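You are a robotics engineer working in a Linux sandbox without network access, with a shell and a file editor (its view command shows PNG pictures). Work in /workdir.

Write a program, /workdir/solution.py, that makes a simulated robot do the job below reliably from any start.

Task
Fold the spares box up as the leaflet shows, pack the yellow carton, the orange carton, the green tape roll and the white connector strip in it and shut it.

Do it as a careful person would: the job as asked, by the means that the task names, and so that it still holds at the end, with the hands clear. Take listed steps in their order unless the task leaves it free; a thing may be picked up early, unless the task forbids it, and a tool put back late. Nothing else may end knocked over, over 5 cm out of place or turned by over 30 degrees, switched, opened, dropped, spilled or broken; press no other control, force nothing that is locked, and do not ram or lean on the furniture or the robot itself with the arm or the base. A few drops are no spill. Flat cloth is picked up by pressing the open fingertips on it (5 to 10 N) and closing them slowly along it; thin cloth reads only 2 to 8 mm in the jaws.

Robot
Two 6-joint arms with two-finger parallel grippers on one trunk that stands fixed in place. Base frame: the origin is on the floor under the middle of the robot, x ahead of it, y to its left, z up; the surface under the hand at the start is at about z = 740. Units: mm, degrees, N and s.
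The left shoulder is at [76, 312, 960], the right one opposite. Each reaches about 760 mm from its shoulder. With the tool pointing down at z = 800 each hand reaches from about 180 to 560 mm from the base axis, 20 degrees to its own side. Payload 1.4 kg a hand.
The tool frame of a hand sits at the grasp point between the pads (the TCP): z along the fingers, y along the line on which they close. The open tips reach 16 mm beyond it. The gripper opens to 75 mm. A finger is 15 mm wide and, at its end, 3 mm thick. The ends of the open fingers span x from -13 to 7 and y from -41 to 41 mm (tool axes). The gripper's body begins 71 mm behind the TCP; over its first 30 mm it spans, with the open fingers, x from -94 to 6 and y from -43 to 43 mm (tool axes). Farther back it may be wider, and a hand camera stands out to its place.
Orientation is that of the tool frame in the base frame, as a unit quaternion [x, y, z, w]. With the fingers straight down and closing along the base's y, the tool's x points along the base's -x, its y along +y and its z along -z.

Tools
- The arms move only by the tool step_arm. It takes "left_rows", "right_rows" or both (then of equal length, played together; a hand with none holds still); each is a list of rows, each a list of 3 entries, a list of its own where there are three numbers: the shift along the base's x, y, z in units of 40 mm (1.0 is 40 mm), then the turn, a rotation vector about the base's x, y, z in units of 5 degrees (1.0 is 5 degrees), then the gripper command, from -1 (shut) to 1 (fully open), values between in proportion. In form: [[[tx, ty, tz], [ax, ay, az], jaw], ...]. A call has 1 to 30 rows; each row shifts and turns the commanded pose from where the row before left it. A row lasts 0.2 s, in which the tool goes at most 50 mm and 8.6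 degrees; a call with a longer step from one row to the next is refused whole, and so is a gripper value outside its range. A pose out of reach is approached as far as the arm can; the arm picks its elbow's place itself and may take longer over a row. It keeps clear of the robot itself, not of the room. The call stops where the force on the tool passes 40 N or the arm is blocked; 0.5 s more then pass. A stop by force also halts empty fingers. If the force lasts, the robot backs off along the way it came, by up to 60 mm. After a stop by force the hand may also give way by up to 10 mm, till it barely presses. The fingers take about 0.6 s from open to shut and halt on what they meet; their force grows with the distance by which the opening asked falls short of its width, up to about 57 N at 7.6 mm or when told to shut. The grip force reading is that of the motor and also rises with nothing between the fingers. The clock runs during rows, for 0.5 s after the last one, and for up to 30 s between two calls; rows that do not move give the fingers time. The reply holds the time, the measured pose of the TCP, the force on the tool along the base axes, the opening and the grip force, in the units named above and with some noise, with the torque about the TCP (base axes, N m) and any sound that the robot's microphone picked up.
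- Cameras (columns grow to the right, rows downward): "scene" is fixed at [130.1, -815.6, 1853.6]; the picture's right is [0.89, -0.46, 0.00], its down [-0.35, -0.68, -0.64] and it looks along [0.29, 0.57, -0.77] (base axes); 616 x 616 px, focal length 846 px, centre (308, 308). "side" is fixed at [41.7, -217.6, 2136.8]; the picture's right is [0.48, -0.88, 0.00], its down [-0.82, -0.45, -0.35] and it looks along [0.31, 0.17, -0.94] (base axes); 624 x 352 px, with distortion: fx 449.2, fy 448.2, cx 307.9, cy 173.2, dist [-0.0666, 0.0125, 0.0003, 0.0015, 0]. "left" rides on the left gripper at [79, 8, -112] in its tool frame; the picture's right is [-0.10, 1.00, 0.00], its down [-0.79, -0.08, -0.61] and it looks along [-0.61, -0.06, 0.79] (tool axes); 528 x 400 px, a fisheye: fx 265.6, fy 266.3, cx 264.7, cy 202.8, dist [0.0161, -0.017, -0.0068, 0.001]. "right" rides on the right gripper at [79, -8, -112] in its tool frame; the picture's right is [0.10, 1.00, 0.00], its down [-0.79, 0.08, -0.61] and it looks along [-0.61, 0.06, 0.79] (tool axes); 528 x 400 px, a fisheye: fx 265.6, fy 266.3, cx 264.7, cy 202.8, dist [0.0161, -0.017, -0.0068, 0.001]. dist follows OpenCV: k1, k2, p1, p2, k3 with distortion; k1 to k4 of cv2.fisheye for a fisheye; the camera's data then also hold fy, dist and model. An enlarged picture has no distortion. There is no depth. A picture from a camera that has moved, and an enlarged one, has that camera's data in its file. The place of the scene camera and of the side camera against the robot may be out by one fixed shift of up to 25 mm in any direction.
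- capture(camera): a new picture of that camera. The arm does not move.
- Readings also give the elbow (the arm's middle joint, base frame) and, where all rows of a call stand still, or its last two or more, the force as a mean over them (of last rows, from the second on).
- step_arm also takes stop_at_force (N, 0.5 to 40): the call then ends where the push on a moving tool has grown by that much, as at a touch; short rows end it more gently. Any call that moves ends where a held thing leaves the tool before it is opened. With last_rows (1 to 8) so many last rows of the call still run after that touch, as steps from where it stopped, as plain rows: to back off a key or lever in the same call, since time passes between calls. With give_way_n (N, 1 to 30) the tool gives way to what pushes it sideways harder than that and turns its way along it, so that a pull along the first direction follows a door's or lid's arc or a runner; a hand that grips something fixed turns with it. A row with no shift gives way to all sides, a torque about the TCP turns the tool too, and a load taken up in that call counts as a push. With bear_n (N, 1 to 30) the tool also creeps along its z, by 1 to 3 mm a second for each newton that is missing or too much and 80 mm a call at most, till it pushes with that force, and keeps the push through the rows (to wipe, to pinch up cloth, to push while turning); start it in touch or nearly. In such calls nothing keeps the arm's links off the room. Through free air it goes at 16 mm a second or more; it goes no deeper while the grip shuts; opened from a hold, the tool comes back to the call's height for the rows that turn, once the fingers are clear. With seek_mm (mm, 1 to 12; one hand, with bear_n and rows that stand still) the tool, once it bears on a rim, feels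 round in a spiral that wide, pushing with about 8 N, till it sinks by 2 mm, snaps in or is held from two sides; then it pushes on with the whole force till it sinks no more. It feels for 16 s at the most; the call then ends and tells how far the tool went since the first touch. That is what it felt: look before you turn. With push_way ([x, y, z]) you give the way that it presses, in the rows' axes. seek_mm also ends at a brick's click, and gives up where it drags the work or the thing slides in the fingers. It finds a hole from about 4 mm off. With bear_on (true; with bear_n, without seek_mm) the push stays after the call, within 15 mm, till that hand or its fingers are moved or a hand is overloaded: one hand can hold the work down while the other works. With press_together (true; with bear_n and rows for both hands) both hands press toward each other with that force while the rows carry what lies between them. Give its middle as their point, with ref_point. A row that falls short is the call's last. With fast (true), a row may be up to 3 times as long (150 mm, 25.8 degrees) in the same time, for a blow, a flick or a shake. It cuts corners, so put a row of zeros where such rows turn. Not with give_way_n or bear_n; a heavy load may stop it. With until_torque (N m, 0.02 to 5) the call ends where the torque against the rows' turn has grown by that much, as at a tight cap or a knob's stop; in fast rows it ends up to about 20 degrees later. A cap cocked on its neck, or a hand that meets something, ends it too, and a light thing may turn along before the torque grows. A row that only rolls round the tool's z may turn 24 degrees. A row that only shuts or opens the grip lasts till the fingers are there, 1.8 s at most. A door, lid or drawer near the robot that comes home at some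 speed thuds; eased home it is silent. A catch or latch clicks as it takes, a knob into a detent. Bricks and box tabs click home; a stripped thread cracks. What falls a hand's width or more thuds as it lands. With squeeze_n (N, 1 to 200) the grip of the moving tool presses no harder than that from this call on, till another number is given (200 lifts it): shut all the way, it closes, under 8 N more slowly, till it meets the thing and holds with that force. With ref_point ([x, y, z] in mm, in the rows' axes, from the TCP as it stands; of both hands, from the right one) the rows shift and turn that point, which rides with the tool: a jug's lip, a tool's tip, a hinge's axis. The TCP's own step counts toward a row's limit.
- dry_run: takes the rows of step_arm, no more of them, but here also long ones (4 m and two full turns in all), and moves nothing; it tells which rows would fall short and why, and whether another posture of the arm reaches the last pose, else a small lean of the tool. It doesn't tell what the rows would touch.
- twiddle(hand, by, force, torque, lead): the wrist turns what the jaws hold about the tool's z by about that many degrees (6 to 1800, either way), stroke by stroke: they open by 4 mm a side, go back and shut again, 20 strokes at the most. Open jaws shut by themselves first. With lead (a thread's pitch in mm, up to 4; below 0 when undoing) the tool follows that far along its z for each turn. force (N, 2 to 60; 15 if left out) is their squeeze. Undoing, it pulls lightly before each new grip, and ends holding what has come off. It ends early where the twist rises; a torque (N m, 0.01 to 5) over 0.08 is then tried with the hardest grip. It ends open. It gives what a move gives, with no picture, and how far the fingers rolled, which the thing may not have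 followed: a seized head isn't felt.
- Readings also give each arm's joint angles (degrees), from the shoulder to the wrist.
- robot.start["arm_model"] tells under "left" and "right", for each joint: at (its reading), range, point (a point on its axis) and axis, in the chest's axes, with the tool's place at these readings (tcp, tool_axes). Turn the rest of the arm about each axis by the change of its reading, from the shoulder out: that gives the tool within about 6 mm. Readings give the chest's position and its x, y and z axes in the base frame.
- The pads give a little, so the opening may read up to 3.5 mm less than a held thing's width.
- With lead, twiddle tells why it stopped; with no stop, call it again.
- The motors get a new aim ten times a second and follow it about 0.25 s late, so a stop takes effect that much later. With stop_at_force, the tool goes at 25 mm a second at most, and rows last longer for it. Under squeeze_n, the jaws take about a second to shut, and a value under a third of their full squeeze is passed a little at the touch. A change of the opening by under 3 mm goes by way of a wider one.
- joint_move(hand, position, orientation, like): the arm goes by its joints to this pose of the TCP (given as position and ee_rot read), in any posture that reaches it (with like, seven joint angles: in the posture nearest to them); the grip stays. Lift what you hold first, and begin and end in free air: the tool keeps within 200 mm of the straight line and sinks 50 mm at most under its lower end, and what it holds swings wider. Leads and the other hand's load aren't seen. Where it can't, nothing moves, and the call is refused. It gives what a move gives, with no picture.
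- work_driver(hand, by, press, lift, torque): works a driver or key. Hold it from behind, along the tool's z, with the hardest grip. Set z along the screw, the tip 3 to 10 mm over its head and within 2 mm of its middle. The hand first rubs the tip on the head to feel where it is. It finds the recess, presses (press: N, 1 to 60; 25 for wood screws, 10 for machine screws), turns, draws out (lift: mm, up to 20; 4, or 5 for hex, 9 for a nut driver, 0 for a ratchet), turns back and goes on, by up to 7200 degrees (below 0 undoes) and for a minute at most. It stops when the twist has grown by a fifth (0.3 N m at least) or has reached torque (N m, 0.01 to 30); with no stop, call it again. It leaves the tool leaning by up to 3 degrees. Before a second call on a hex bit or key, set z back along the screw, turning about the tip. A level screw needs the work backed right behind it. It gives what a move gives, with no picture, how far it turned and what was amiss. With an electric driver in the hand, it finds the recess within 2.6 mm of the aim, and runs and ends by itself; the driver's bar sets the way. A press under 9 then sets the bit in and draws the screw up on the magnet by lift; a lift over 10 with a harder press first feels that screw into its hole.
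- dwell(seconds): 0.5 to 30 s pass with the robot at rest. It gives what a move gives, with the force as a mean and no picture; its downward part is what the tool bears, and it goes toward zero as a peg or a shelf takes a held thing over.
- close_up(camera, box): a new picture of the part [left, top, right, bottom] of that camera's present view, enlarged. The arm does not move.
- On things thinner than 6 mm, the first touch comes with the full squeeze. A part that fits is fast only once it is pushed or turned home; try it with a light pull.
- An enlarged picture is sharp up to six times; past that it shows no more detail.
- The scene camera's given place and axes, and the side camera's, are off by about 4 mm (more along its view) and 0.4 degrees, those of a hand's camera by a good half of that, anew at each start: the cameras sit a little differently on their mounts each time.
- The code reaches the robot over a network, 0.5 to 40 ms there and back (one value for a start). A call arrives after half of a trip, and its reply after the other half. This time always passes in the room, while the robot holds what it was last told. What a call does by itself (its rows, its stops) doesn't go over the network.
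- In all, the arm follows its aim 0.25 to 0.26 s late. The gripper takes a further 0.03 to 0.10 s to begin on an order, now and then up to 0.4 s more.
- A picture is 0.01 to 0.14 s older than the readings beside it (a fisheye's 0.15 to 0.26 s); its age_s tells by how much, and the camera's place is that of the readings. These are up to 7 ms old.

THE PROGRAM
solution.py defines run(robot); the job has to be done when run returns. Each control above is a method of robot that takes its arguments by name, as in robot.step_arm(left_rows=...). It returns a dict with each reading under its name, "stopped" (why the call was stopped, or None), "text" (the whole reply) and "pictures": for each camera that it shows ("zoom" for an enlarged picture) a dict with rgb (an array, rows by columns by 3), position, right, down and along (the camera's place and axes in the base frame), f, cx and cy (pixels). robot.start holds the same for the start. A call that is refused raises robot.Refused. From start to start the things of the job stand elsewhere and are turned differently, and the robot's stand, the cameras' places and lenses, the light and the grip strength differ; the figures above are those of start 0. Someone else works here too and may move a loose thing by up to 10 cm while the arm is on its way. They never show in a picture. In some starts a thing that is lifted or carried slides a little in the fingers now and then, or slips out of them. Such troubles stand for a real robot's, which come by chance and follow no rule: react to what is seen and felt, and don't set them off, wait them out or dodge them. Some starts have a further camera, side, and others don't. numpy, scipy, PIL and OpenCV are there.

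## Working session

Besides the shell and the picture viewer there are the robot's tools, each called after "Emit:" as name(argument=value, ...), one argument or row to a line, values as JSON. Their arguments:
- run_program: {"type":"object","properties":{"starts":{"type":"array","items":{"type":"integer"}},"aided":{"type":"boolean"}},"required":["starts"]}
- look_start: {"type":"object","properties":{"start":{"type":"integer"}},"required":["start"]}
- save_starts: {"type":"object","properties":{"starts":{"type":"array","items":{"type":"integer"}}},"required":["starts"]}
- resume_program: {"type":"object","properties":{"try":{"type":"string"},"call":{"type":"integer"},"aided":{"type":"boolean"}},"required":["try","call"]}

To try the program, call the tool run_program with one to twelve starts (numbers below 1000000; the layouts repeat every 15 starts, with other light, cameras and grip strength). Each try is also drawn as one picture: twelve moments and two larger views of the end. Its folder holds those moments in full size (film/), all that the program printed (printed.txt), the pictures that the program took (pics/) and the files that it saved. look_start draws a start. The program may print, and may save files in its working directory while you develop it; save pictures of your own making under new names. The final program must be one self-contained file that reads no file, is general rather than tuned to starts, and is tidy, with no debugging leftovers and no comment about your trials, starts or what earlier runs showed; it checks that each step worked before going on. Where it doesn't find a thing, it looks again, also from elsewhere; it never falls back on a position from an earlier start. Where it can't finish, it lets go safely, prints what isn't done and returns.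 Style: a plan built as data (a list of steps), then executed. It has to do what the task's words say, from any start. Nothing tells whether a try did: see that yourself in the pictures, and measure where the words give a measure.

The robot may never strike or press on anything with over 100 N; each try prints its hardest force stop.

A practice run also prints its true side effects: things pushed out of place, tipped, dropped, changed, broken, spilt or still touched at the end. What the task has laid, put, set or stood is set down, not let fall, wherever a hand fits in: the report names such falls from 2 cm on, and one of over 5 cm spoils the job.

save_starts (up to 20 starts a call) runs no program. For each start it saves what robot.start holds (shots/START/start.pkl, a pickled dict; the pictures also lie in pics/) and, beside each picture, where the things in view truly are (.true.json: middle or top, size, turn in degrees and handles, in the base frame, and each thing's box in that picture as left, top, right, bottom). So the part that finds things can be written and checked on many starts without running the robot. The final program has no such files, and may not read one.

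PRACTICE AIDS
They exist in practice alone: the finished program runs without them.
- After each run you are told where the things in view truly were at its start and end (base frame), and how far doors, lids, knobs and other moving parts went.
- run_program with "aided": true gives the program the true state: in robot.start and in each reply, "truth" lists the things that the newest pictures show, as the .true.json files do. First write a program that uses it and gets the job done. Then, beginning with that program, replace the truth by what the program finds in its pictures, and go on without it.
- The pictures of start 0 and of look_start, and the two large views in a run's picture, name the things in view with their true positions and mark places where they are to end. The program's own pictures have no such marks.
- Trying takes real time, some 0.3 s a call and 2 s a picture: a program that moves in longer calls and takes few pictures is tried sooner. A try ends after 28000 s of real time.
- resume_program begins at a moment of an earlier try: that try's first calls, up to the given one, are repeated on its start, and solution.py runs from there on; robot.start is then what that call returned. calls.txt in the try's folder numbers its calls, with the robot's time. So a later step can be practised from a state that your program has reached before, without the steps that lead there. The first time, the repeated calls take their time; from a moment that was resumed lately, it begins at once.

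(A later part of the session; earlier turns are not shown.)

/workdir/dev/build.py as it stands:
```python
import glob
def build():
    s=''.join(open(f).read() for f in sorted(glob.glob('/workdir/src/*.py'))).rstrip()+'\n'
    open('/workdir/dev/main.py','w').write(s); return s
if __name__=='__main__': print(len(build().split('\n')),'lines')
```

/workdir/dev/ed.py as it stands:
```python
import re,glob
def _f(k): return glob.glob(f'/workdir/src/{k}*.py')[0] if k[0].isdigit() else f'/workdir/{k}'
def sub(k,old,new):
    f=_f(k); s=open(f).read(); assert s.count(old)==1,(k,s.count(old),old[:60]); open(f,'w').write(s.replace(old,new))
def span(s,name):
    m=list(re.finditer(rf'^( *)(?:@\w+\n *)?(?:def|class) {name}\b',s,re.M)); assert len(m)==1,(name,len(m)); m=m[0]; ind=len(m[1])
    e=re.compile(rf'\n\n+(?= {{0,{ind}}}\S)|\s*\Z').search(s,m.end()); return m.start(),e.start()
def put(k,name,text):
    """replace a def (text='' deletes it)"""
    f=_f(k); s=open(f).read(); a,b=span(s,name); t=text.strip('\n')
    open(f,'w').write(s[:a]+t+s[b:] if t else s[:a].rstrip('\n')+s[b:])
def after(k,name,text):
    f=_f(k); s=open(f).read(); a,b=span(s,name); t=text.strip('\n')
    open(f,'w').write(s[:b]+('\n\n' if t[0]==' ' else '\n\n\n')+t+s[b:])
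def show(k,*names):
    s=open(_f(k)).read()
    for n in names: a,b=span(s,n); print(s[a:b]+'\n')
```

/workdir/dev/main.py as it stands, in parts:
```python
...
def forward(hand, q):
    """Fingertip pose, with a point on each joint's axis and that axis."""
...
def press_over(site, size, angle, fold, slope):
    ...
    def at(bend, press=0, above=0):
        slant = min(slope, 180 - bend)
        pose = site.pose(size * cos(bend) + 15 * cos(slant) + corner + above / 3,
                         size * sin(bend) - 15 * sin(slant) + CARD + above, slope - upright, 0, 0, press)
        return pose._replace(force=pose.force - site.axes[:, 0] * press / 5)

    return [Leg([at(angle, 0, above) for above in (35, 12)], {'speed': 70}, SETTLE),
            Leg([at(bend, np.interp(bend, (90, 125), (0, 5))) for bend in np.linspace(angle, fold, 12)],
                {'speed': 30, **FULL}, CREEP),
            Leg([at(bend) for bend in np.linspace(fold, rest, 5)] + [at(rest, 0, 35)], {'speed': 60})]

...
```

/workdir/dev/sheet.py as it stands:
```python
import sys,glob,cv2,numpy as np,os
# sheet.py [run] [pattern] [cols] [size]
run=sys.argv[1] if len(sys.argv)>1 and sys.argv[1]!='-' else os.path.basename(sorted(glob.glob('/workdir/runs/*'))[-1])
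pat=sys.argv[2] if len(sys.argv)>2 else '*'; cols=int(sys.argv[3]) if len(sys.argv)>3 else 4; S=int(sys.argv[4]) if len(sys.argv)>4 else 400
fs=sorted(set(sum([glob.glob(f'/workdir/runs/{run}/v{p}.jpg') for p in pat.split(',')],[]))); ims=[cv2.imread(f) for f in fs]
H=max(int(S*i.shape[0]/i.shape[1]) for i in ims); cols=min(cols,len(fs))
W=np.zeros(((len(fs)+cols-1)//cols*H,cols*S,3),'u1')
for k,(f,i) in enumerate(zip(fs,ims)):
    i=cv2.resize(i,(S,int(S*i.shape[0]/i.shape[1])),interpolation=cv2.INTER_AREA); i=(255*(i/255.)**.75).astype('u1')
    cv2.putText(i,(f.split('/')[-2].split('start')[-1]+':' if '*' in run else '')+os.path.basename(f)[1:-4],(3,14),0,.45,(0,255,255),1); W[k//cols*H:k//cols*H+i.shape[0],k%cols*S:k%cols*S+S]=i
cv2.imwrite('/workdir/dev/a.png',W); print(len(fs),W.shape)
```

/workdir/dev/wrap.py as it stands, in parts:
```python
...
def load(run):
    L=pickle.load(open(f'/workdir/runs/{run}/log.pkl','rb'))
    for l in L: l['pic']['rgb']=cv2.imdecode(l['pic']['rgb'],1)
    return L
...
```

```bash
cd /workdir/dev; cat sol.sh; ./sol.sh ",'101',390,verb={7:[1],8:[1]},last=8"; cat /workdir/solution.py; cat ../src/75_pack.py ../src/45_table.py
```

```text
#!/bin/bash
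# sol.sh "go-args" ["extra line"]
cat > /workdir/solution.py <<E2
import sys
sys.path.insert(0,'/workdir/dev')
from wrap import *
def run(robot):
  ${2:-STOP.append(1)}
  go(robot$1)
E2
python3 /workdir/dev/build.py
1925 lines
import sys
sys.path.insert(0,'/workdir/dev')
from wrap import *
def run(robot):
  STOP.append(1)
  go(robot,'101',390,verb={7:[1],8:[1]},last=8)


# ---------------------------------------------------------------- carrying the spares

# The hand's turn against the spare, its lean about the line of the jaws, and how far short of the
# spare's middle it grips.
Grip = namedtuple('Grip', 'hand name turn lean short')
SQUEEZE = {'squeeze_n': 25}


def grip_width(grip):
    return SPARES[grip.name].size[grip.turn % 180 != 90]


def grip_pose(grip, place, play, above=0):
    """The hand round a spare at the place, with so much play between them."""
    rot = rz(place[2] + grip.turn)
    tip = np.array([*place[:2], TABLE + 3.5 + 8 * sin(grip.lean) + above]) - grip.short * rot[:, 0]
    return Pose(tip, rot @ ry(-grip.lean) @ DOWN, np.clip(grip_width(grip) + play, 0, JAW_OPEN))


def sighting_pose(grip, place):
    """A pose near the grip from which the camera sees the whole spare."""
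    pose = grip_pose(grip, place, JAW_OPEN)
    return pose._replace(tip=pose.tip - pose.rot @ (25, 0, 60))


def open_grips(cell, name, leans):
    """The grips that a hand can take on a loose spare, each after its merit."""
    place, frames, round_ = cell.loose[name], cell.belief.frames(), SPARES[name].round
    for hand, angle, lean, short in itertools.product(SIDE, range(0, 360, 30 if round_ else 90), leans, (0, 16)):
        grip = Grip(hand, name, angle, lean, short)
        if not short or lean > 40 and angle % 180 == 0 and not round_:
            sweep = cell.sweep(hand, [grip_pose(grip, place, 20), sighting_pose(grip, place)], frames, [name], 1)
            if sweep:
                yield min(sweep[0], 15) - lean / 4 - grip_width(grip) / 4 - short / 4, grip


def places_in_box(cell, name):
    """Free places for a spare, clear of where the wings and the flap go in, each after its merit."""
    for place in itertools.product((-42, -21, 0, 21, 42), (-30, -20, 6, 34, 44), range(0, 360, 30)):
        rim = spare_rim(name, place)
        if abs(rim[:, 0]).max() < 73 and abs(rim[:, 1] - 7).max() < 62 and all(
                clearance(spare_balls(name, place), spare_balls(*other)) > 8 for other in cell.packed.items()):
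            yield abs(place[0]) + abs(place[1] - 7) - np.ptp(rim[:, 1]) / 3, np.array(place)


def places_between_hands(cell, name):
    """Free places on the table that both hands reach, each after its merit."""
    others = {other: place for other, place in cell.loose.items() if other != name}
    for x, y in itertools.product(range(280, 561, 35), range(-210, 281, 35)):
        ball = np.array([[x, y, TABLE + 5, 35]])
        room = min(cell.room_round(ball, others), panel_clearance(cell.belief.frames(), ball).min(),
                   cell.table.margin(ball) - 20, 45)
        if room > 15 and length(cell.loose[name][:2] - (x, y)) > 30:
            for angle in range(0, 360, 30):
                yield room / 2 - math.hypot(x - 60, abs(y) + 300) / 3, np.array([x, y, angle])


def best_carry(cell, into_box):
    """The best grip and goal for one of the loose spares, or None."""
    box, frames, options = cell.belief.place * into_box, cell.belief.frames(), []
    for name in cell.loose:
        goals = list((places_in_box if into_box else places_between_hands)(cell, name))
        grips = open_grips(cell, name, (0, 12, 24, 34) if into_box else (0, 15, 30, 40, 46))
        options += [(merit + worth, grip, goal) for merit, grip in grips for worth, goal in goals]
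    for _, grip, goal in sorted(options, key=lambda option: -option[0]):
        poses = (placed(grip_pose(grip, goal, 14, above - TABLE), box) for above in (CARD, 70))
        sweep = cell.sweep(grip.hand, poses, frames, [grip.name], 6)
        others = {name: place for name, place in cell.spares(cell.belief.place).items() if name != grip.name}
        if sweep and cell.room_round(sweep[1], others) > 1:
            return grip, goal, into_box
    return None


def holds(arm, grip):
    return abs(arm.gap - grip_width(grip)) < 7


def pick_up(cell, grip):
    """Take a spare. False if it lies elsewhere by now or does not come into the grip."""
    arm, place = cell.arms[grip.hand], cell.loose[grip.name]
    cell.arms[OTHER[grip.hand]].park()
    arm.travel(sighting_pose(grip, place))
    view = cell.picture(grip.hand)
    cell.belief.aim(view)
    cell.forget_spare(grip.name)
    cell.note_spares([view])
    shift = cell.loose.get(grip.name, place + 100) - place
    shift[2] = 0 if SPARES[grip.name].round else wrap(2 * shift[2]) / 2
    if length(shift) > 20:
        return False
    place = place + shift
    arm.work(drawn_back(grip_pose(grip, place, 20), 26))
    arm.settle()
    arm.work(grip_pose(grip, place, 20), speed=40)
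    arm.work(*[grip_pose(grip, place, -JAW_OPEN)] * 5, **SQUEEZE)
    taken = holds(arm, grip)
    pose = arm.goal if taken else grip_pose(grip, place, 20)
    arm.move(pose, drawn_back(pose, 40), speed=60)
    return taken and holds(arm, grip)


def set_down(cell, grip, goal, into_box):
    """Carry the held spare to a place in the box or on the table, and let go of it there."""
    arm = cell.arms[grip.hand]

    def at(play, above):
        return placed(grip_pose(grip, goal, play, above + CARD * into_box - TABLE), cell.belief.place * into_box)

    arm.travel(at(-JAW_OPEN, 67))
    if into_box:
        cell.belief.expect_place(cell.belief.place, 8)
        if not cell.look(grip.hand, astray=40):
            raise Failed('the box is not under the hand')
    arm.work(at(-JAW_OPEN, 26), speed=60)
    arm.settle()
    arm.work(at(-JAW_OPEN, -2), speed=30)
    cell.forget_spare(grip.name)
    arm.work(*[at(14, -1)] * 3, at(14, 67), speed=60)


def find_again(cell, hand, place):
    """Look for the spares that are not accounted for: round the place first, then everywhere."""
    def views():
        for roll in (0, 80, -80):
            point = np.array([*place[:2], TABLE])
            rot = rz(bearing(hand, point) + roll) @ DOWN
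            with contextlib.suppress(Failed):
                pose = raised(hand, Pose(point - 45 * rot[:, 0], rot, JAW_OPEN), cell.safe_height())
                if cell.room_for(hand, pose) > 5:
                    cell.arms[hand].travel(pose)
                    yield cell.picture(hand)
        for user in (hand, OTHER[hand]):
            yield from cell.overview(user)

    for view in views():
        cell.belief.update(view)
        cell.note_spares([view])
        missing = [name for name in SPARES if name not in cell.spares(cell.belief.place)]
        if not missing:
            return
    raise Failed(f'the {missing[0]} is not to be seen')


# ---------------------------------------------------------------- the table and the spares

CELL = 5
GRID = np.stack(np.meshgrid(np.arange(150, 901, CELL), np.arange(-750, 651, CELL), TABLE,
                            indexing='ij'), -1)[:, :, 0]

# The ranges of colour are those of View.warm and View.blue.
Spare = namedtuple('Spare', 'size round warm blue')
SPARES = {'yellow carton': Spare((52, 34, 19), False, (0.15, 0.52), (-9, -0.5)),
          'orange carton': Spare((58, 30, 18), False, (0.56, 1.05), (-9, -0.3)),
          'green tape roll': Spare((47, 47, 19), True, (-9, -0.2), (-9, -0.12)),
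          'white connector strip': Spare((60, 20, 17), False, (0.11, 0.3), (-0.04, 0.2))}


def spare_rim(name, place, inset=0):
    """Points round the foot of a spare that lies at the place."""
    spare, angles = SPARES[name], np.arange(16) * np.pi / 8
    rim = np.c_[np.cos(angles), np.sin(angles), 0 * angles]
    if not spare.round:
        rim /= abs(rim).max(1)[:, None]
    return at_place(rim * (np.divide(spare.size, 2) - inset), place) + TABLE * UP


def spare_balls(name, place):
    radius = SPARES[name].size[2] / 2
    return np.c_[spare_rim(name, place, radius) + radius * UP, [radius] * 16]


def _overlap(view, blob, name, place):
    """How well the outline of a blob agrees with that of a spare at the place, from 0 to 1."""
    rim = spare_rim(name, place)
    hull = cv2.convexHull(view.project(np.vstack([rim, rim + SPARES[name].size[2] * UP])).astype('f4'))
    common = cv2.intersectConvexConvex(hull, blob)[0]
    return common / (cv2.contourArea(hull) + cv2.contourArea(blob) - common)


def find_spare(view, name):
    """Each place at which the picture shows the spare, after how well it is seen there."""
    spare = SPARES[name]
    mask = (cv2.inRange(view.warm, *spare.warm) & cv2.inRange(view.blue, *spare.blue)
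            & (view.light > -1) & (view.clear > 0))
    mask = cv2.morphologyEx(mask, cv2.MORPH_OPEN, np.ones((3, 3), 'u1'))
    mask = cv2.morphologyEx(mask, cv2.MORPH_CLOSE, np.ones((5, 5), 'u1'))
    cells = view.project(GRID + spare.size[2] / 2 * UP)
    for contour in cv2.findContours(mask, cv2.RETR_EXTERNAL, cv2.CHAIN_APPROX_SIMPLE)[0]:
        hull = cv2.convexHull(contour)
        if cv2.contourArea(hull) < 120:
            continue
        filled = cv2.fillPoly(np.zeros_like(mask), [hull], 1)
        round_it = cv2.dilate(filled, np.ones((13, 13), 'u1')) > cv2.dilate(filled, np.ones((5, 5), 'u1'))
        covered = GRID[view.sample(filled, cells) > 0.5, :2].astype('f4')
        if (not 0.5 < len(covered) * CELL ** 2 / spare.size[0] / spare.size[1] < 3
                or (view.mat | view.card)[round_it].mean() < 0.6):
            continue
        middle, sides, angle = cv2.minAreaRect(covered)
        blob = cv2.convexHull((hull + [(-0.5, 0), (0.5, 0), (0, -0.5), (0, 0.5)]).reshape(-1, 2).astype('f4'))
        start = np.array([*middle, angle + 90 * (sides[1] > sides[0])])
        fit = optimize.minimize(lambda place: -_overlap(view, blob, name, place), start, method='Nelder-Mead',
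                                options={'initial_simplex': start + np.eye(4, 3) * (4, 4, 15),
                                         'xatol': 0.2, 'fatol': 0.002})
        if -fit.fun > 0.7:
            yield (-fit.fun - 0.7) * math.sqrt(cv2.contourArea(blob)), fit.x


class Table:
    """Where the table ends, and what stands on it apart from the things of the job."""

    LAYER = 10

    def __init__(self, views, rims):
        mats = [ndimage.binary_opening(view.mat, iterations=2).astype('f4') for view in views]
        free = np.array([sum(view.sample(mat, view.project(GRID + height * UP)) for view, mat in zip(views, mats))
                         > 0.5 for height in range(0, 301, self.LAYER)])
        own = np.zeros(GRID.shape[:2], 'u1')
        for rim in rims:
            cv2.fillPoly(own, [self._cells(rim)[:, ::-1].copy()], 1)
        parts, _ = ndimage.label(ndimage.binary_opening(free[0], iterations=2) | ndimage.binary_dilation(own))
        mat = free[0] & np.isin(parts, parts[own > 0])
        top = cv2.fillPoly(np.zeros_like(own), [cv2.convexHull(cv2.findNonZero(mat.astype('u1')))], 1)
        self.depth = CELL * (ndimage.distance_transform_edt(top) - ndimage.distance_transform_edt(1 - top) - 2)
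        free[0] |= (self.depth < 15) | ndimage.binary_dilation(own, iterations=3)
        free[0] = ~ndimage.binary_opening(~free[0])
        free = np.logical_or.accumulate(free)
        self.room = ndimage.distance_transform_edt(free, (self.LAYER, CELL, CELL)).clip(0, 255).astype('u1')

    @staticmethod
    def _cells(points):
        cells = np.rint((points[:, :2] - GRID[0, 0, :2]) / CELL).astype('i4')
        return np.clip(cells, 0, np.array(GRID.shape[:2], 'i4') - 1)

    def margin(self, points):
        """How far the points are inside the table's edge at least."""
        return self.depth[tuple(self._cells(points).T)].min(initial=999)

    def clearance(self, balls):
        layers = np.clip(np.rint((balls[:, 2] - TABLE) / self.LAYER).astype(int), 0, len(self.room) - 1)
        return (self.room[(layers, *self._cells(balls).T)] - balls[:, 3]).min() - 8
```

Emit:
resume_program(
  try="101_start0",
  call=390,
  aided=true,
)

```text
start 0: the program ran to its end; ended at 1302 s after 150 calls; force stops 1, the hardest at 40 N; side effects: sb box lid is still touched; picture: runs/103_start0/film.png
truly, at the start (base frame, mm): spares box middle [489.0, -187.0, 741.0], turned 19.0 degrees; yellow carton middle [335.0, 202.0, 749.0], turned -115.0 degrees; spares box inside top [488.0, -185.0, 743.0], turned 19.0 degrees; orange carton middle [475.0, 176.0, 749.0], turned -90.0 degrees; green tape roll middle [645.0, 43.0, 749.0], turned 128.0 degrees; white connector strip middle [571.0, 167.0, 748.0], turned -160.0 degrees; ring burr middle [355.0, 540.0, 752.0], turned -90.0 degrees; spares box left back ear middle [350.0, -124.0, 741.0], turned to 0.0 degrees (shut 90.0, open 0.0); brass thumb nut middle [355.0, 465.0, 747.0], turned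 -90.0 degrees; spares box left lid wing middle [325.0, -22.0, 741.0], turned to 0.0 degrees (shut 90.0, open 0.0); coffee grinder middle [495.0, 465.0, 808.0], turned -90.0 degrees; spares box left side middle [384.0, -223.0, 741.0], turned to 0.0 degrees (shut 90.0, open 0.0); rusty burr middle [355.0, 375.0, 755.0], turned -90.0 degrees; spares box back wall middle [454.0, -87.0, 741.0], turned to -0.0 degrees (shut 90.0, open 0.0); spares box lid middle [421.0, 8.0, 741.0], turned to 0.0 degrees (shut 90.0, open 0.0); hopper lid middle [470.0, 625.0, 754.0], turned -90.0 degrees
truly, at the end (base frame, mm): spares box middle [483.0, -309.0, 742.0], turned 24.0 degrees; yellow carton middle [335.0, 202.0, 749.0], turned -115.0 degrees; spares box inside top [482.0, -307.0, 743.0], turned 24.0 degrees; orange carton middle [475.0, 176.0, 749.0], turned -90.0 degrees; green tape roll middle [645.0, 43.0, 749.0], turned 128.0 degrees; white connector strip middle [571.0, 167.0, 748.0], turned -160.0 degrees; spares box lid flap middle [361.0, -32.0, 742.0], turned to 0.4 degrees (shut 90.0, open 0.0); spares box right lid wing middle [472.0, -85.0, 760.0], turned to 96.8 degrees (shut 90.0, open 0.0); spares box lid middle [400.0, -120.0, 741.0], turned to -0.0 degrees (shut 90.0, open 0.0); spares box left lid wing middle [317.0, -153.0, 759.0], turned to 67.1 degrees (shut 90.0, open 0.0); spares box left back ear middle [395.0, -258.0, 766.0], turned to 82.4 degrees (shut 90.0, open 0.0); spares box back wall middle [440.0, -212.0, 742.0], turned to -0.1 degrees (shut 90.0, open 0.0); spares box right back ear middle [505.0, -209.0, 766.0], turned to 80.5 degrees (shut 90.0, open 0.0); spares box left side middle [404.0, -344.0, 766.0], turned to 89.2 degrees (shut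 90.0, open 0.0); spares box right side middle [563.0, -274.0, 766.0], turned to 89.2 degrees (shut 90.0, open 0.0); spares box wall top middle [515.0, -381.0, 790.0], turned to 90.1 degrees (shut 90.0, open 0.0)
truly, parts that move: spares box left back ear turns from 90 (shut) to 0 (open) degrees: 0 at the start, 0 to 82.7 on the way, 82.4 at the end; spares box left lid wing turns from 90 (shut) to 0 (open) degrees: 0 at the start, 0 to 113.9 on the way, 67.1 at the end; spares box left side turns from 90 (shut) to 0 (open) degrees: 0 at the start, 0 to 89.5 on the way, 89.2 at the end; spares box back wall turns from 90 (shut) to 0 (open) degrees: -0 at the start, -0.2 to 0.1 on the way, -0.1 at the end; spares box lid turns from 90 (shut) to 0 (open) degrees: 0 at the start, -0.1 to 0.3 on the way, -0 at the end; spares box lid flap turns from 90 (shut) to 0 (open) degrees: 0.5 at the start, 0.4 to 0.5 on the way, 0.4 at the end; spares box wall top turns from 90 (shut) to 0 (open) degrees: 90.4 at the start, 90.1 to 90.4 on the way, 90.1 at the end; spares box front wall turns from 90 (shut) to 0 (open) degrees: 89.4 at the start, 89.4 to 89.4 on the way, 89.4 at the end
[l rlw m168] 407   l g43/0N(-1,-3,4) rlw-0 | g28/0N(-3,-2,-2) rlw0 | g54/0N(0,0,-3) rlw0
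409 seen 397,-184,17 /396,-182,16 t0 rlw=5/0 [136.4 176.4]
[l rlw m182] 423   l g43/0N(-3,-1,2) rlw0 | g36/14N(-8,0,1) rlw62 | g54/0N(0,-1,-1) rlw34
425 seen 397,-187,17 /395,-184,16 t0 rlw=33/34 [130.5 159.5]
[l rlw m404] 435   l g2/42N(-6,1,-1) rlw69 | g2/42N(-4,2,-5) rlw136 | g40/0N(1,1,-4) rlw81
437 seen 396,-190,17 /399,-187,17 t0 rlw=79/81 [151. 224.]
[l rlw m480 held] 450   l g0/43N(4,0,0) rlw163 | g0/44N(-2,2,-7) rlw97
452 seen 396,-187,17 /400,-185,17 t0 rlw=98/97 [148.  168.5]
[r slide 476,-307,24 m20] 461   r g44/0N(0,4,-1) | g2/57N(0,2,-1) | g44/0N(4,0,2)
463 seen 481,-303,26 /484,-304,25 t0 l=0/0 [111.5 197.5]
[r llw m120] 477   r g43/0N(-2,0,0) llw1 | g36/15N(7,1,-1) llw44 | g55/0N(1,0,1) llw22
479 seen 485,-302,24 /489,-304,24 t0 llw=20/22 [198.5 223.5]
[r llw m359]    !! 487 row 4 (right): force 40 N  
      lag r 1,4,2,-5,-1,2 mm -12,1,-15 q 43,16,161,-27,100,-76 g35/28
491   r g2/57N(7,-1,7) llw55 | g2/57N(6,0,2) llw114 | g40/0N(-4,0,-1) llw64
494 seen 477,-302,24 /481,-306,24 t0 llw=57/64 [138.3 188.8]
[r llw m480 held] 507   r g0/39N(-46,-3,24) llw67 | g0/38N(-5,-1,-3) llw67
509 seen 478,-306,24 /482,-308,24 t0 llw=63/67 [208.9 336.9]
[r llw m480 held] 517   r g0/42N(-47,-2,23) llw64 | g0/42N(-4,-1,-3) llw67
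519 seen 479,-307,23 /482,-308,24 t0 llw=63/67 [209.3 333. ]
[r llw m480 held] 527   r g0/43N(-47,-2,23) llw64 | g0/44N(-4,-1,-3) llw67
529 seen 479,-307,23 /483,-309,24 t0 llw=63/67 [209.6 333.7]
[r llw m480 held] 538   r g0/44N(-41,-4,25) llw76 | g0/44N(-5,0,-3) llw67
540 seen 479,-307,23 /483,-309,24 t0 llw=63/67 [213.1 335.8]

FAILED at 540 the left lid wing does not stay folded
```

```bash
cd /workdir/dev; cat ../src/50_motion.py ../src/10_base.py; python3 sheet.py 103 'v0494*,v050*' 3 520
```

```text
# ---------------------------------------------------------------- moving the arms

# A true fingertip pose with the jaws' gap, the force to press with, and the point at which
# that force acts, from the middle of the fingertips in the tool's axes.
Pose = namedtuple('Pose', 'tip rot gap force lever', defaults=(np.zeros(3), np.zeros(3)))
Row = namedtuple('Row', 'entries aim gap number')
AIM_LOW, AIM_HIGH = JOINT_LOW + (0.5, 0.5, 16, 0.5, 0.5, 0.5), JOINT_HIGH - 0.5
LEAST_JAW_STEP = 3.05
FULL = {'squeeze_n': 200}


def between(first, second, part):
    rot = turn(rotvec(second.rot @ first.rot.T) * part) @ first.rot
    return Pose(*(a + (b - a) * part for a, b in zip(first, second)))._replace(rot=rot)


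def placed(pose, place):
    """A pose of the box frame in the base frame."""
    rot = rz(place[2])
    return Pose(rot @ pose.tip + (place[0], place[1], TABLE), rot @ pose.rot, pose.gap,
                rot @ pose.force, pose.lever)


def drawn_back(pose, distance):
    """The pose moved back along the fingers."""
    return pose._replace(tip=pose.tip - distance * pose.rot[:, 2])


def pose_balls(hand, pose):
    return arm_balls(hand, inverse(hand, pose.tip, pose.rot)[0], pose.gap)


def bearing(hand, point):
    """Direction in which a point lies from the arm's first joint."""
    return atan(point[1] - 300 * SIDE[hand], point[0] - 60)


def raised(hand, pose, height):
    """The pose at least so high over the table, leaning out as far as the arm needs."""
    tip = np.array([*pose.tip[:2], max(pose.tip[2], TABLE + height)])
    axis = rz(bearing(hand, tip))[:, 1]
    for lean in sorted(range(-60, 41, 4), key=abs):
        rot = turn(axis * lean) @ pose.rot
        q, margin = inverse(hand, tip, rot)
        if margin > 5 and shelf_clearance(arm_balls(hand, q, pose.gap)) > 8:
            return Pose(tip, rot, pose.gap)
    raise Failed(f'the {hand} hand cannot rise over {tip.round()}')


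class Arm:
    """Drives one soft arm along true poses, making up for its errors and its friction."""

    def __init__(self, cell, hand, reply):
        self.cell, self.hand = cell, hand
        self.way = np.zeros(6)
        self.read(reply)
        self.restart(self.gap)

    def read(self, reply):
        rounded = np.delete(reply[f'{self.hand}_joint angles'], 2)
        rot = forward(self.hand, rounded).rot
        self.motors = inverse(self.hand, reply[f'{self.hand}_position'] + rot @ TIP, rot)[0]
        self.gap = reply[f'{self.hand}_finger_gap']

    def restart(self, gap):
        """After a stop the robot aims at the pose that it has got to."""
        self.aim, self.last_turn = self.motors.copy(), self.motors.copy()
        self.trim, self.asked_gap = np.zeros(6), gap
        self.goal = self.pose()._replace(gap=gap)

    def resume(self):
        """A stop of the other hand ends this hand's push too, so take it up again."""
        goal = self.goal
        self.restart(self.asked_gap)
        if goal.force.any():
            self.move(goal)

    def joints(self):
        chain = forward(self.hand, self.motors)
        return self.motors + self.cell.belief.joint_error(self.hand, chain, self.way)

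    def pose(self):
        return Pose(*forward(self.hand, self.joints())[:2], self.gap)

    def balls(self):
        return arm_balls(self.hand, self.joints(), self.gap)

    def _aim_for(self, pose):
        """Motor aim that brings the hand to the pose, coming from the pose before."""
        q, margin = inverse(self.hand, pose.tip, pose.rot)
        if margin < -1:
            raise Failed(f'{pose.tip.round()} is out of the {self.hand} hand\'s reach')
        chain, error = forward(self.hand, q), self.cell.belief.joint_error
        step = q - error(self.hand, chain, 0) - self.last_turn
        step[abs(step) < 0.12] = 0
        self.trim *= np.exp(-abs(step) / 3) * (step * self.way >= 0)
        self.way = np.where(step != 0, np.sign(step), self.way)
        self.last_turn += step
        load = joint_torques(chain, pose.tip + pose.rot @ pose.lever, pose.force)
        return (q - error(self.hand, chain, self.way) + self.way * JOINT_FRICTION + self.trim
                + load / JOINT_STIFFNESS)

    def _rows(self, aims):
        """Rows that lead through (motor aim, gap) pairs, each with where it leaves the arm."""
        before, asked = self.aim, self.asked_gap
        for number, (aim, gap) in enumerate(aims + aims[-1:]):
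            aim = np.clip(aim, AIM_LOW, AIM_HIGH)
            if abs(gap - asked) > LEAST_JAW_STEP or gap in (0, JAW_OPEN):
                asked = gap
            start, end = forward(self.hand, before), forward(self.hand, aim)
            count = 1 + int(max(length(end.tip - start.tip) / 44,
                                length(rotvec(end.rot @ start.rot.T)) / 8))
            for q in np.linspace(before, aim, count + 1)[1:]:
                end = forward(self.hand, q)
                shift = end.tip - start.tip - (end.rot - start.rot) @ TIP
                entries = [(shift / 40).tolist(), (rotvec(end.rot @ start.rot.T) / 5).tolist(),
                           float(np.clip(2 * asked / JAW_OPEN - 1, -1, 1))]
                yield Row(entries, q, asked, min(number, len(aims) - 1))
                start = end
            before = aim

    def _play(self, aims, options):
        """Send (motor aim, gap) pairs to the robot. Gives how many were done before any stop."""
        rows = list(self._rows(aims))
        while rows:
            sent = [row.entries for row in rows[:30]]
            reply = self.cell.call('step_arm', **{f'{self.hand}_rows': sent}, **options)
            cut = (re.search(r'row (\d+)', reply['stopped'] or '')
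                   or re.search(r'as the arm can: row (\d+)', reply['text']))
            count = min(int(cut[1]), len(sent)) if cut else len(sent)
            _, self.aim, self.asked_gap, done = rows[count - 1]
            if reply['stopped']:
                self.restart(self.asked_gap)
                self.cell.arms[OTHER[self.hand]].resume()
                return done
            rows = rows[count:]
        return len(aims)

    def _steps(self, poses, speed, spin):
        """The way from the present goal through the poses, one pose for each row."""
        steps = []
        for start, pose in zip((self.goal, *poses), poses):
            seconds = max(length(pose.tip - start.tip) / speed,
                          length(rotvec(pose.rot @ start.rot.T)) / spin,
                          length(pose.force - start.force) / 25)
            count = max(1, math.ceil(seconds / 0.2 - 1e-6))
            steps += [between(start, pose, i / count) for i in range(1, count)] + [pose]
        return steps

    def move(self, *poses, speed=120, spin=30, jolts=0, **options):
        """Go through the poses on straight lines, going on after so many stops at most.

        The robot takes a wrist that bends far within one call for a blocked arm, so the load
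        is raised over several calls. Gives False if the robot stopped short of the last pose.
        """
        while poses and jolts >= 0:
            poses = self._steps(poses, speed, spin)
            bends = [np.cross(pose.force, pose.rot[:, 2]) for pose in (self.goal, *poses)]
            count = next((i for i in range(1, len(poses)) if length(bends[i + 1] - bends[0]) > 5),
                         len(poses))
            aims = [(self._aim_for(pose), pose.gap) for pose in poses[:count]]
            self.goal = poses[count - 1]
            done = self._play(aims, options)
            jolts -= done < count
            poses = poses[done:]
        return not poses

    def work(self, *poses, **options):
        """Move in touch with something, where a short jolt may stop the robot."""
        if not self.move(*poses, jolts=5, **options):
            raise Failed(f'the {self.hand} hand met too much force')

    def shortfall(self):
        """The force that would bring the point that presses onto its goal."""
        chain = forward(self.hand, self.joints())
        point, goal = (p.tip + p.rot @ self.goal.lever for p in (chain, self.goal))
        levers = np.cross(chain.axes, point - chain.points)
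        return np.linalg.solve(levers.T / JOINT_STIFFNESS @ levers * RAD / 1000, goal - point)

    def drive(self, *poses, most, **options):
        """Go through the poses one by one, adding the force that it takes to keep to them."""
        added = self.goal.force - poses[0].force
        for pose in poses:
            self.work(pose._replace(force=pose.force + added), **options)
            added = added + 0.7 * self.shortfall()
            added *= min(1, most / (length(added) + 1e-9))

    def settle(self, tolerance=1.2):
        """Creep onto the goal in free air."""
        for _ in range(3):
            if length(self.pose().tip - self.goal.tip) < tolerance:
                return
            miss = inverse(self.hand, self.goal.tip, self.goal.rot)[0] - self.joints()
            miss[abs(miss) < (0.08, 0.08, 0.1, 0.15, 0.2, 0.5)] = 0
            aim, way = self.aim, self.way
            self._aim_for(self.goal)
            self.way = np.where(miss != 0, np.sign(miss), way)
            self.trim = np.zeros(6)
            plain = self._aim_for(self.goal)
            self.trim = np.where(self.way == way, aim + miss - plain, -0.15 * self.way * JOINT_FRICTION)
            self._play([(plain + self.trim, self.goal.gap)] * 2, {})

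    def route(self, pose, height):
        """Poses that lead over everything on the table to the given one."""
        ends = [raised(self.hand, end, height) for end in (self.goal, pose)]
        root = np.array([60, 300 * SIDE[self.hand], TABLE + height + 150])
        need = min(5, *(self.cell.room_for(self.hand, end) - 3 for end in ends))
        for detour in ([], [end._replace(tip=0.7 * end.tip + 0.3 * root) for end in ends], [self.rest_pose()]):
            with contextlib.suppress(Failed):
                stops = [raised(self.hand, stop, height) for stop in (ends[0], *detour, ends[1])]
                joints = [inverse(self.hand, stop.tip, stop.rot)[0] for stop in stops]
                path = [raised(self.hand, Pose(*forward(self.hand, q)[:2], pose.gap), height)
                        for first, second in zip(joints, joints[1:])
                        for q in np.linspace(first, second, 2 + int(abs(second - first).max() / 6))[1:]]
                if all(self.cell.room_for(self.hand, step) >= need for step in path):
                    return [ends[0], *path, pose]
        raise Failed(f'no clear way for the {self.hand} hand')

    def travel(self, pose, height=0):
        path = self.route(pose, max(height, self.cell.safe_height()))
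        if not self.move(*path, speed=200, spin=38):
            raise Failed(f'the {self.hand} hand was stopped on its way')
        true_aim = self.motors + self.way * JOINT_FRICTION
        if abs(true_aim - self.aim).max() > 2:
            self.aim = true_aim
            self.move(pose)

    def rest_pose(self):
        return Pose(np.array([300.0, 340 * SIDE[self.hand], 950]), DOWN, self.goal.gap)

    def park(self):
        if length(self.goal.tip - self.rest_pose().tip) > 5:
            self.travel(self.rest_pose())

    def withdraw(self):
        """End any push, open the jaws a little and back away."""
        self.restart(self.asked_gap)
        loose = self.goal._replace(gap=min(self.gap + 20, JAW_OPEN))
        with contextlib.suppress(Failed):
            self.move(loose, loose, drawn_back(loose, 50), speed=60, jolts=3, **FULL)
        self.park()


"""Fold the spares box, pack the four spares in it and shut it.

Lengths are in mm, angles in degrees, forces in N, all in the robot's base frame
unless a docstring says otherwise.
"""
import contextlib
import copy
import itertools
import math
import re
from collections import namedtuple
from functools import partial

import cv2
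import numpy as np
from scipy import ndimage, optimize
from scipy.spatial.distance import cdist


class Failed(Exception):
    """A step cannot be carried out from the present state."""


# ---------------------------------------------------------------- geometry

TABLE = 740.0
UP = np.array([0.0, 0.0, 1.0])
DOWN = np.diag([-1.0, 1.0, -1.0])
RAD = math.pi / 180


def sin(angle):
    return math.sin(angle * RAD)


def cos(angle):
    return math.cos(angle * RAD)


def atan(y, x):
    return math.atan2(y, x) / RAD


def wrap(angle):
    return (angle + 180) % 360 - 180


def rx(angle):
    c, s = cos(angle), sin(angle)
    return np.array([[1, 0, 0], [0, c, -s], [0, s, c]])


def ry(angle):
    c, s = cos(angle), sin(angle)
    return np.array([[c, 0, s], [0, 1, 0], [-s, 0, c]])


def rz(angle):
    c, s = cos(angle), sin(angle)
    return np.array([[c, -s, 0], [s, c, 0], [0, 0, 1]])


def turn(vector):
    """Rotation matrix of a rotation vector."""
    return cv2.Rodrigues(np.asarray(vector, float) * RAD)[0]


def rotvec(matrix):
    """Rotation vector of a rotation matrix."""
    return cv2.Rodrigues(matrix)[0].ravel() / RAD


def length(vector):
    return float(np.linalg.norm(vector))


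def at_place(points, place):
    """Points turned about the upright and shifted by a place: (x, y, angle)."""
    return points @ rz(place[2]).T + (place[0], place[1], 0)

Traceback (most recent call last):
  File "/workdir/dev/sheet.py", line 6, in <module>
    H=max(int(S*i.shape[0]/i.shape[1]) for i in ims); cols=min(cols,len(fs))
ValueError: max() iterable argument is empty
```

```bash
cd /workdir/dev; cat sheet.py; ls ../runs/103_start0 | head -40; cat ../src/20_arm.py; sed -n '495,510p' ../runs/103_start0/calls.txt | cut -c1-220
```

```text
import sys,glob,cv2,numpy as np,os
# sheet.py [run] [pattern] [cols] [size]
run=sys.argv[1] if len(sys.argv)>1 and sys.argv[1]!='-' else os.path.basename(sorted(glob.glob('/workdir/runs/*'))[-1])
pat=sys.argv[2] if len(sys.argv)>2 else '*'; cols=int(sys.argv[3]) if len(sys.argv)>3 else 4; S=int(sys.argv[4]) if len(sys.argv)>4 else 400
fs=sorted(set(sum([glob.glob(f'/workdir/runs/{run}/v{p}.jpg') for p in pat.split(',')],[]))); ims=[cv2.imread(f) for f in fs]
H=max(int(S*i.shape[0]/i.shape[1]) for i in ims); cols=min(cols,len(fs))
W=np.zeros(((len(fs)+cols-1)//cols*H,cols*S,3),'u1')
for k,(f,i) in enumerate(zip(fs,ims)):
    i=cv2.resize(i,(S,int(S*i.shape[0]/i.shape[1])),interpolation=cv2.INTER_AREA); i=(255*(i/255.)**.75).astype('u1')
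    cv2.putText(i,(f.split('/')[-2].split('start')[-1]+':' if '*' in run else '')+os.path.basename(f)[1:-4],(3,14),0,.45,(0,255,255),1); W[k//cols*H:k//cols*H+i.shape[0],k%cols*S:k%cols*S+S]=i
cv2.imwrite('/workdir/dev/a.png',W); print(len(fs),W.shape)
calls.txt
ck.pkl
film
film.png
log.pkl
pics
printed.txt
solution.py
v0395_l.jpg
v0409_l.jpg
v0411_l.jpg
v0425_l.jpg
v0427_l.jpg
v0437_l.jpg
v0443_l.jpg
v0452_l.jpg
v0458_r.jpg
v0463_r.jpg
v0465_r.jpg
v0479_r.jpg
v0482_r.jpg
v0494_r.jpg
v0501_r.jpg
v0509_r.jpg
v0511_r.jpg
v0519_r.jpg
v0521_r.jpg
v0529_r.jpg
v0531_r.jpg
v0540_r.jpg
# ---------------------------------------------------------------- arm model

SIDE = {'left': 1, 'right': -1}
OTHER = {'left': 'right', 'right': 'left'}
JOINT_LOW = np.array([-148.0, -88, 2, -88, 2, -118])
JOINT_HIGH = np.array([173.0, 118, 175, 88, 178, 118])
JOINT_FRICTION = np.array([0.4, 1.5, 0.95, 1.1, 1.05, 1.0])  # as lag behind the aim
JOINT_STIFFNESS = np.array([80.0, 80, 80, 10, 10, 10]) * RAD  # N m per degree
TIP = np.array([0.0, 0.0, 16.0])  # the fingertips in the tool frame
PALM = np.array([-94.0, 0.0, -87.0])  # the far edge of the gripper's body, from the fingertips
WRIST_TO_TIP = np.array([44.0, 0.0, 182.3])
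UPPER_ARM, FOREARM = 264.0, 252.24
JAW_OPEN = 75.0

Chain = namedtuple('Chain', 'tip rot points axes wrist')


def forward(hand, q):
    """Fingertip pose, with a point on each joint's axis and that axis."""
    s = SIDE[hand]
    root = np.array([60.0, 300 * s, 960])
    swing = rz(-s * q[0])
    shoulder = root + 20 * swing[:, 0]
    elbow = shoulder + swing @ ry(q[1]) @ [0, 0, UPPER_ARM]
    pitch = elbow + swing @ ry(q[1] + q[2] - 90) @ [245, 0, 60]
    wrist = swing @ ry(q[1] + q[2] + q[3] - 180)
    centre = pitch - 74 * wrist[:, 2]
    rot = wrist @ rx(s * (q[4] - 90)) @ rz(s * q[5]) @ DOWN
    points = np.array([root, shoulder, elbow, pitch, centre, centre])
    axes = np.array([-s * UP, *[swing[:, 1]] * 3, s * wrist[:, 0], -s * rot[:, 2]])
    return Chain(centre + rot @ WRIST_TO_TIP, rot, points, axes, wrist)


def inverse(hand, tip, rot):
    """Joint angles for a fingertip pose, and their least distance from any limit."""
    s = SIDE[hand]
    x, y, z = tip - rot @ WRIST_TO_TIP - (60, 300 * s, 960)
    azimuth = atan(y, x)
    m = rz(-azimuth) @ rot @ DOWN
    pitch = atan(m[0, 2], m[2, 2])
    lean = atan(-m[1, 2], math.hypot(m[1, 0], m[1, 1]))
    out = math.hypot(x, y) - 20 + 74 * sin(pitch)
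    z += 74 * cos(pitch)
    bend = (out * out + z * z - UPPER_ARM ** 2 - FOREARM ** 2) / (2 * UPPER_ARM * FOREARM)
    bend = math.acos(min(1.0, max(-1.0, bend))) / RAD
    q2 = atan(out, z) - atan(FOREARM * sin(bend), UPPER_ARM + FOREARM * cos(bend))
    q3 = bend + 13.76
    q = np.array([-s * azimuth, q2, q3, pitch - q2 - q3 + 180, 90 + s * lean,
                  s * atan(m[1, 0], m[1, 1])])
    stretch = UPPER_ARM + FOREARM - math.hypot(out, z)
    return q, min(stretch / 2, (q - JOINT_LOW).min(), (JOINT_HIGH - q).min())


def joint_torques(chain, point, force):
    """Torque (N m) about each joint of a force that acts at a point of the hand."""
    return (np.cross(point - chain.points, force) * chain.axes).sum(1) / 1000


def _row_of_balls(start, end, radius, count):
    return [[*p, radius] for p in np.linspace(start, end, count)]


FINGER_BALLS = np.array(_row_of_balls((1, 2, -6), (1, 12, -78), 6, 5)
                        + _row_of_balls((-8, 2, -6), (-86, 12, -78), 6, 7))
HAND_BALLS = np.array(
    [[x, y, -96, 13] for x in (-82, -57, -31, -6) for y in (-31, 0, 31)]
    + _row_of_balls((-44, 0, -125), (-44, 0, -200), 31, 4)
    + _row_of_balls((0, 0, -140), (60, 0, -140), 9, 3) + [[88, 0, -139, 26]])
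WRIST_BALLS = np.array([[65, 0, 0, 46], [25, 0, 50, 44], [0, 0, 74, 44]], float)


def hand_balls(tip, rot, gap):
    """Balls (x, y, z, radius) that fill the gripper and its camera."""
    finger = FINGER_BALLS + (0, gap / 2, 0, 0)
    balls = np.vstack([finger, finger * (1, -1, 1, 1), HAND_BALLS])
    balls[:, :3] = balls[:, :3] @ rot.T + tip
    return balls


def arm_balls(hand, q, gap):
    """Balls that fill the gripper, the wrist and the forearm."""
    chain = forward(hand, q)
    wrist = WRIST_BALLS.copy()
    wrist[:, :3] = wrist[:, :3] @ chain.wrist.T + chain.points[4]
    return np.vstack([hand_balls(chain.tip, chain.rot, gap), wrist,
                      _row_of_balls(chain.points[3], chain.points[2], 40, 6)])


def clearance(first, second):
    return (cdist(first[:, :3], second[:, :3]) - first[:, 3:] - second[:, 3]).min()


def shelf_clearance(balls):
    """Distance from the shelf on which the arms stand."""
    ahead = np.maximum(balls[:, 0] - 172, 0)
    above = np.maximum(abs(balls[:, 2] - 845) - 30, 0)
    return (np.hypot(ahead, above) - balls[:, 3]).min()


495 1178.7 s step_arm
496 1183.0 s step_arm
497 1184.7 s step_arm
498 1185.7 s step_arm
499 1186.6 s step_arm
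500 1189.3 s step_arm
501 1189.3 s capture
502 1190.8 s step_arm
503 1191.9 s step_arm
504 1193.0 s step_arm
505 1198.6 s step_arm
506 1211.1 s dwell
507 1213.8 s step_arm
508 1215.5 s step_arm
509 1215.5 s capture
510 1217.9 s step_arm
```

```bash
cd /workdir/dev; sed -i 's#runs/{run}/v{p}#runs/{run}*/v{p}#' sheet.py; python3 sheet.py 103 '0494*,0501*,0509*,0395*' 4 450; python3 - <<'EOF'
from wrap import *
for l in load('103_start0'):
    if l['n'] in (501,511,395,411): 
        c=forward(l['hand'],l['motors']); print(l['n'],l['motors'],c.tip,c.rot.T)
EOF
```

```text
4 (340, 1800, 3)
395 [ 37.8  57.6  69.   55.7  87.5 -36.6] [410.7  51.  747.7] [[-0.3  1.   0. ]
 [ 1.   0.3 -0.1]
 [-0.1 -0.  -1. ]]
411 [ 38.   60.4  62.5  59.2  87.4 -35.1] [419.1  41.  751.7] [[-0.3  1.   0. ]
 [ 1.   0.3 -0.1]
 [-0.1 -0.  -1. ]]
501 [ 31.8  30.7 110.6  54.5  87.    5.7] [ 259.2 -159.9  799.1] [[-0.9 -0.4  0.3]
 [-0.4  0.9  0. ]
 [-0.3 -0.1 -1. ]]
511 [ 30.9  31.  109.7  55.3  87.2   4.7] [ 263.7 -163.6  800.6] [[-0.9 -0.4  0.3]
 [-0.4  0.9  0. ]
 [-0.3 -0.1 -1. ]]
```

View /workdir/dev/a.png

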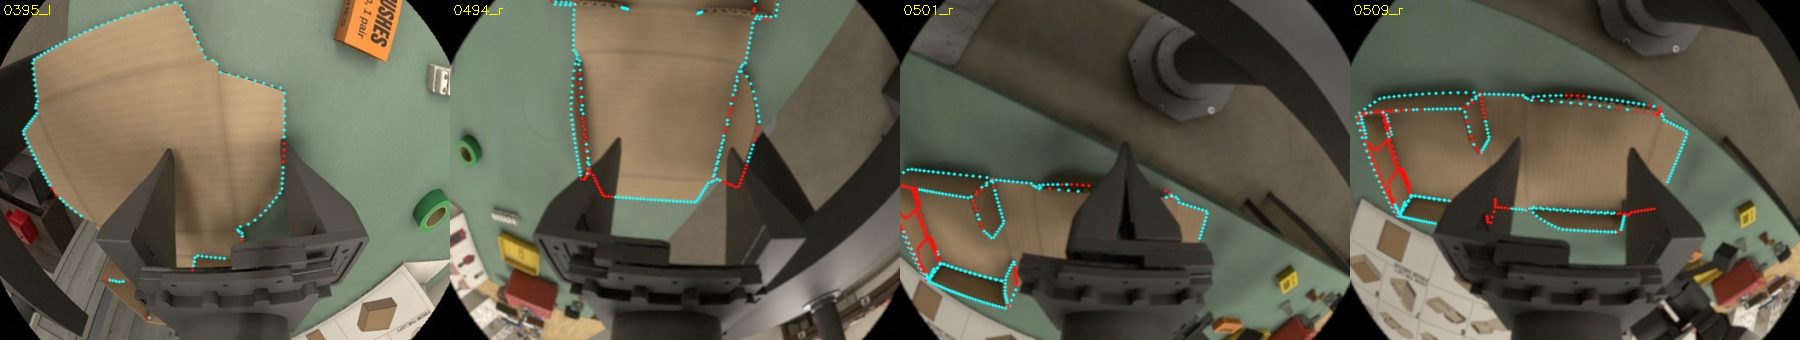

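```bash
cd /workdir/dev; python3 - <<'EOF'
from ed import *
sub('70',"""        slant = min(slope, 180 - bend)
        pose = site.pose(size * cos(bend) + 15 * cos(slant) + corner + above / 3,
                         size * sin(bend) - 15 * sin(slant) + CARD + above, slope - upright, 0, 0, press)
        return pose._replace(force=pose.force - site.axes[:, 0] * press / 5)

    return [Leg([at(angle, 0, above) for above in (35, 12)], {'speed': 70}, SETTLE),
            Leg([at(bend, np.interp(bend, (90, 125), (0, 5))) for bend in np.linspace(angle, fold, 12)],
                {'speed': 30, **FULL}, CREEP),
""","""        face = slope + np.interp(bend, (55, 85), (22, 0))
        slant = min(face, 180 - bend)
        pose = site.pose(size * cos(bend) + 15 * cos(slant) + corner + above / 3,
                         size * sin(bend) - 15 * sin(slant) + CARD + above, face - upright, 0, 0, press)
        return pose._replace(force=pose.force - site.axes[:, 0] * press / 5)

    def run(first, last):
        return [at(bend, np.interp(bend, (100, 130), (0, 5))) for bend in np.linspace(first, last, 6)]

    return [Leg([at(angle, 0, above) for above in (35, 12)], {'speed': 70}, SETTLE),
            Leg(run(angle, min(fold, 110)), {'speed': 30, 'most': 6, **FULL}),
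            Leg(run(min(fold, 110), fold), {'speed': 30}, CREEP),
""")
EOF
grep CK ../runs/103*/printed.txt; ./sol.sh ",'101',390,verb={7:[1],8:[1]},last=9"
```

```text
1929 lines
```

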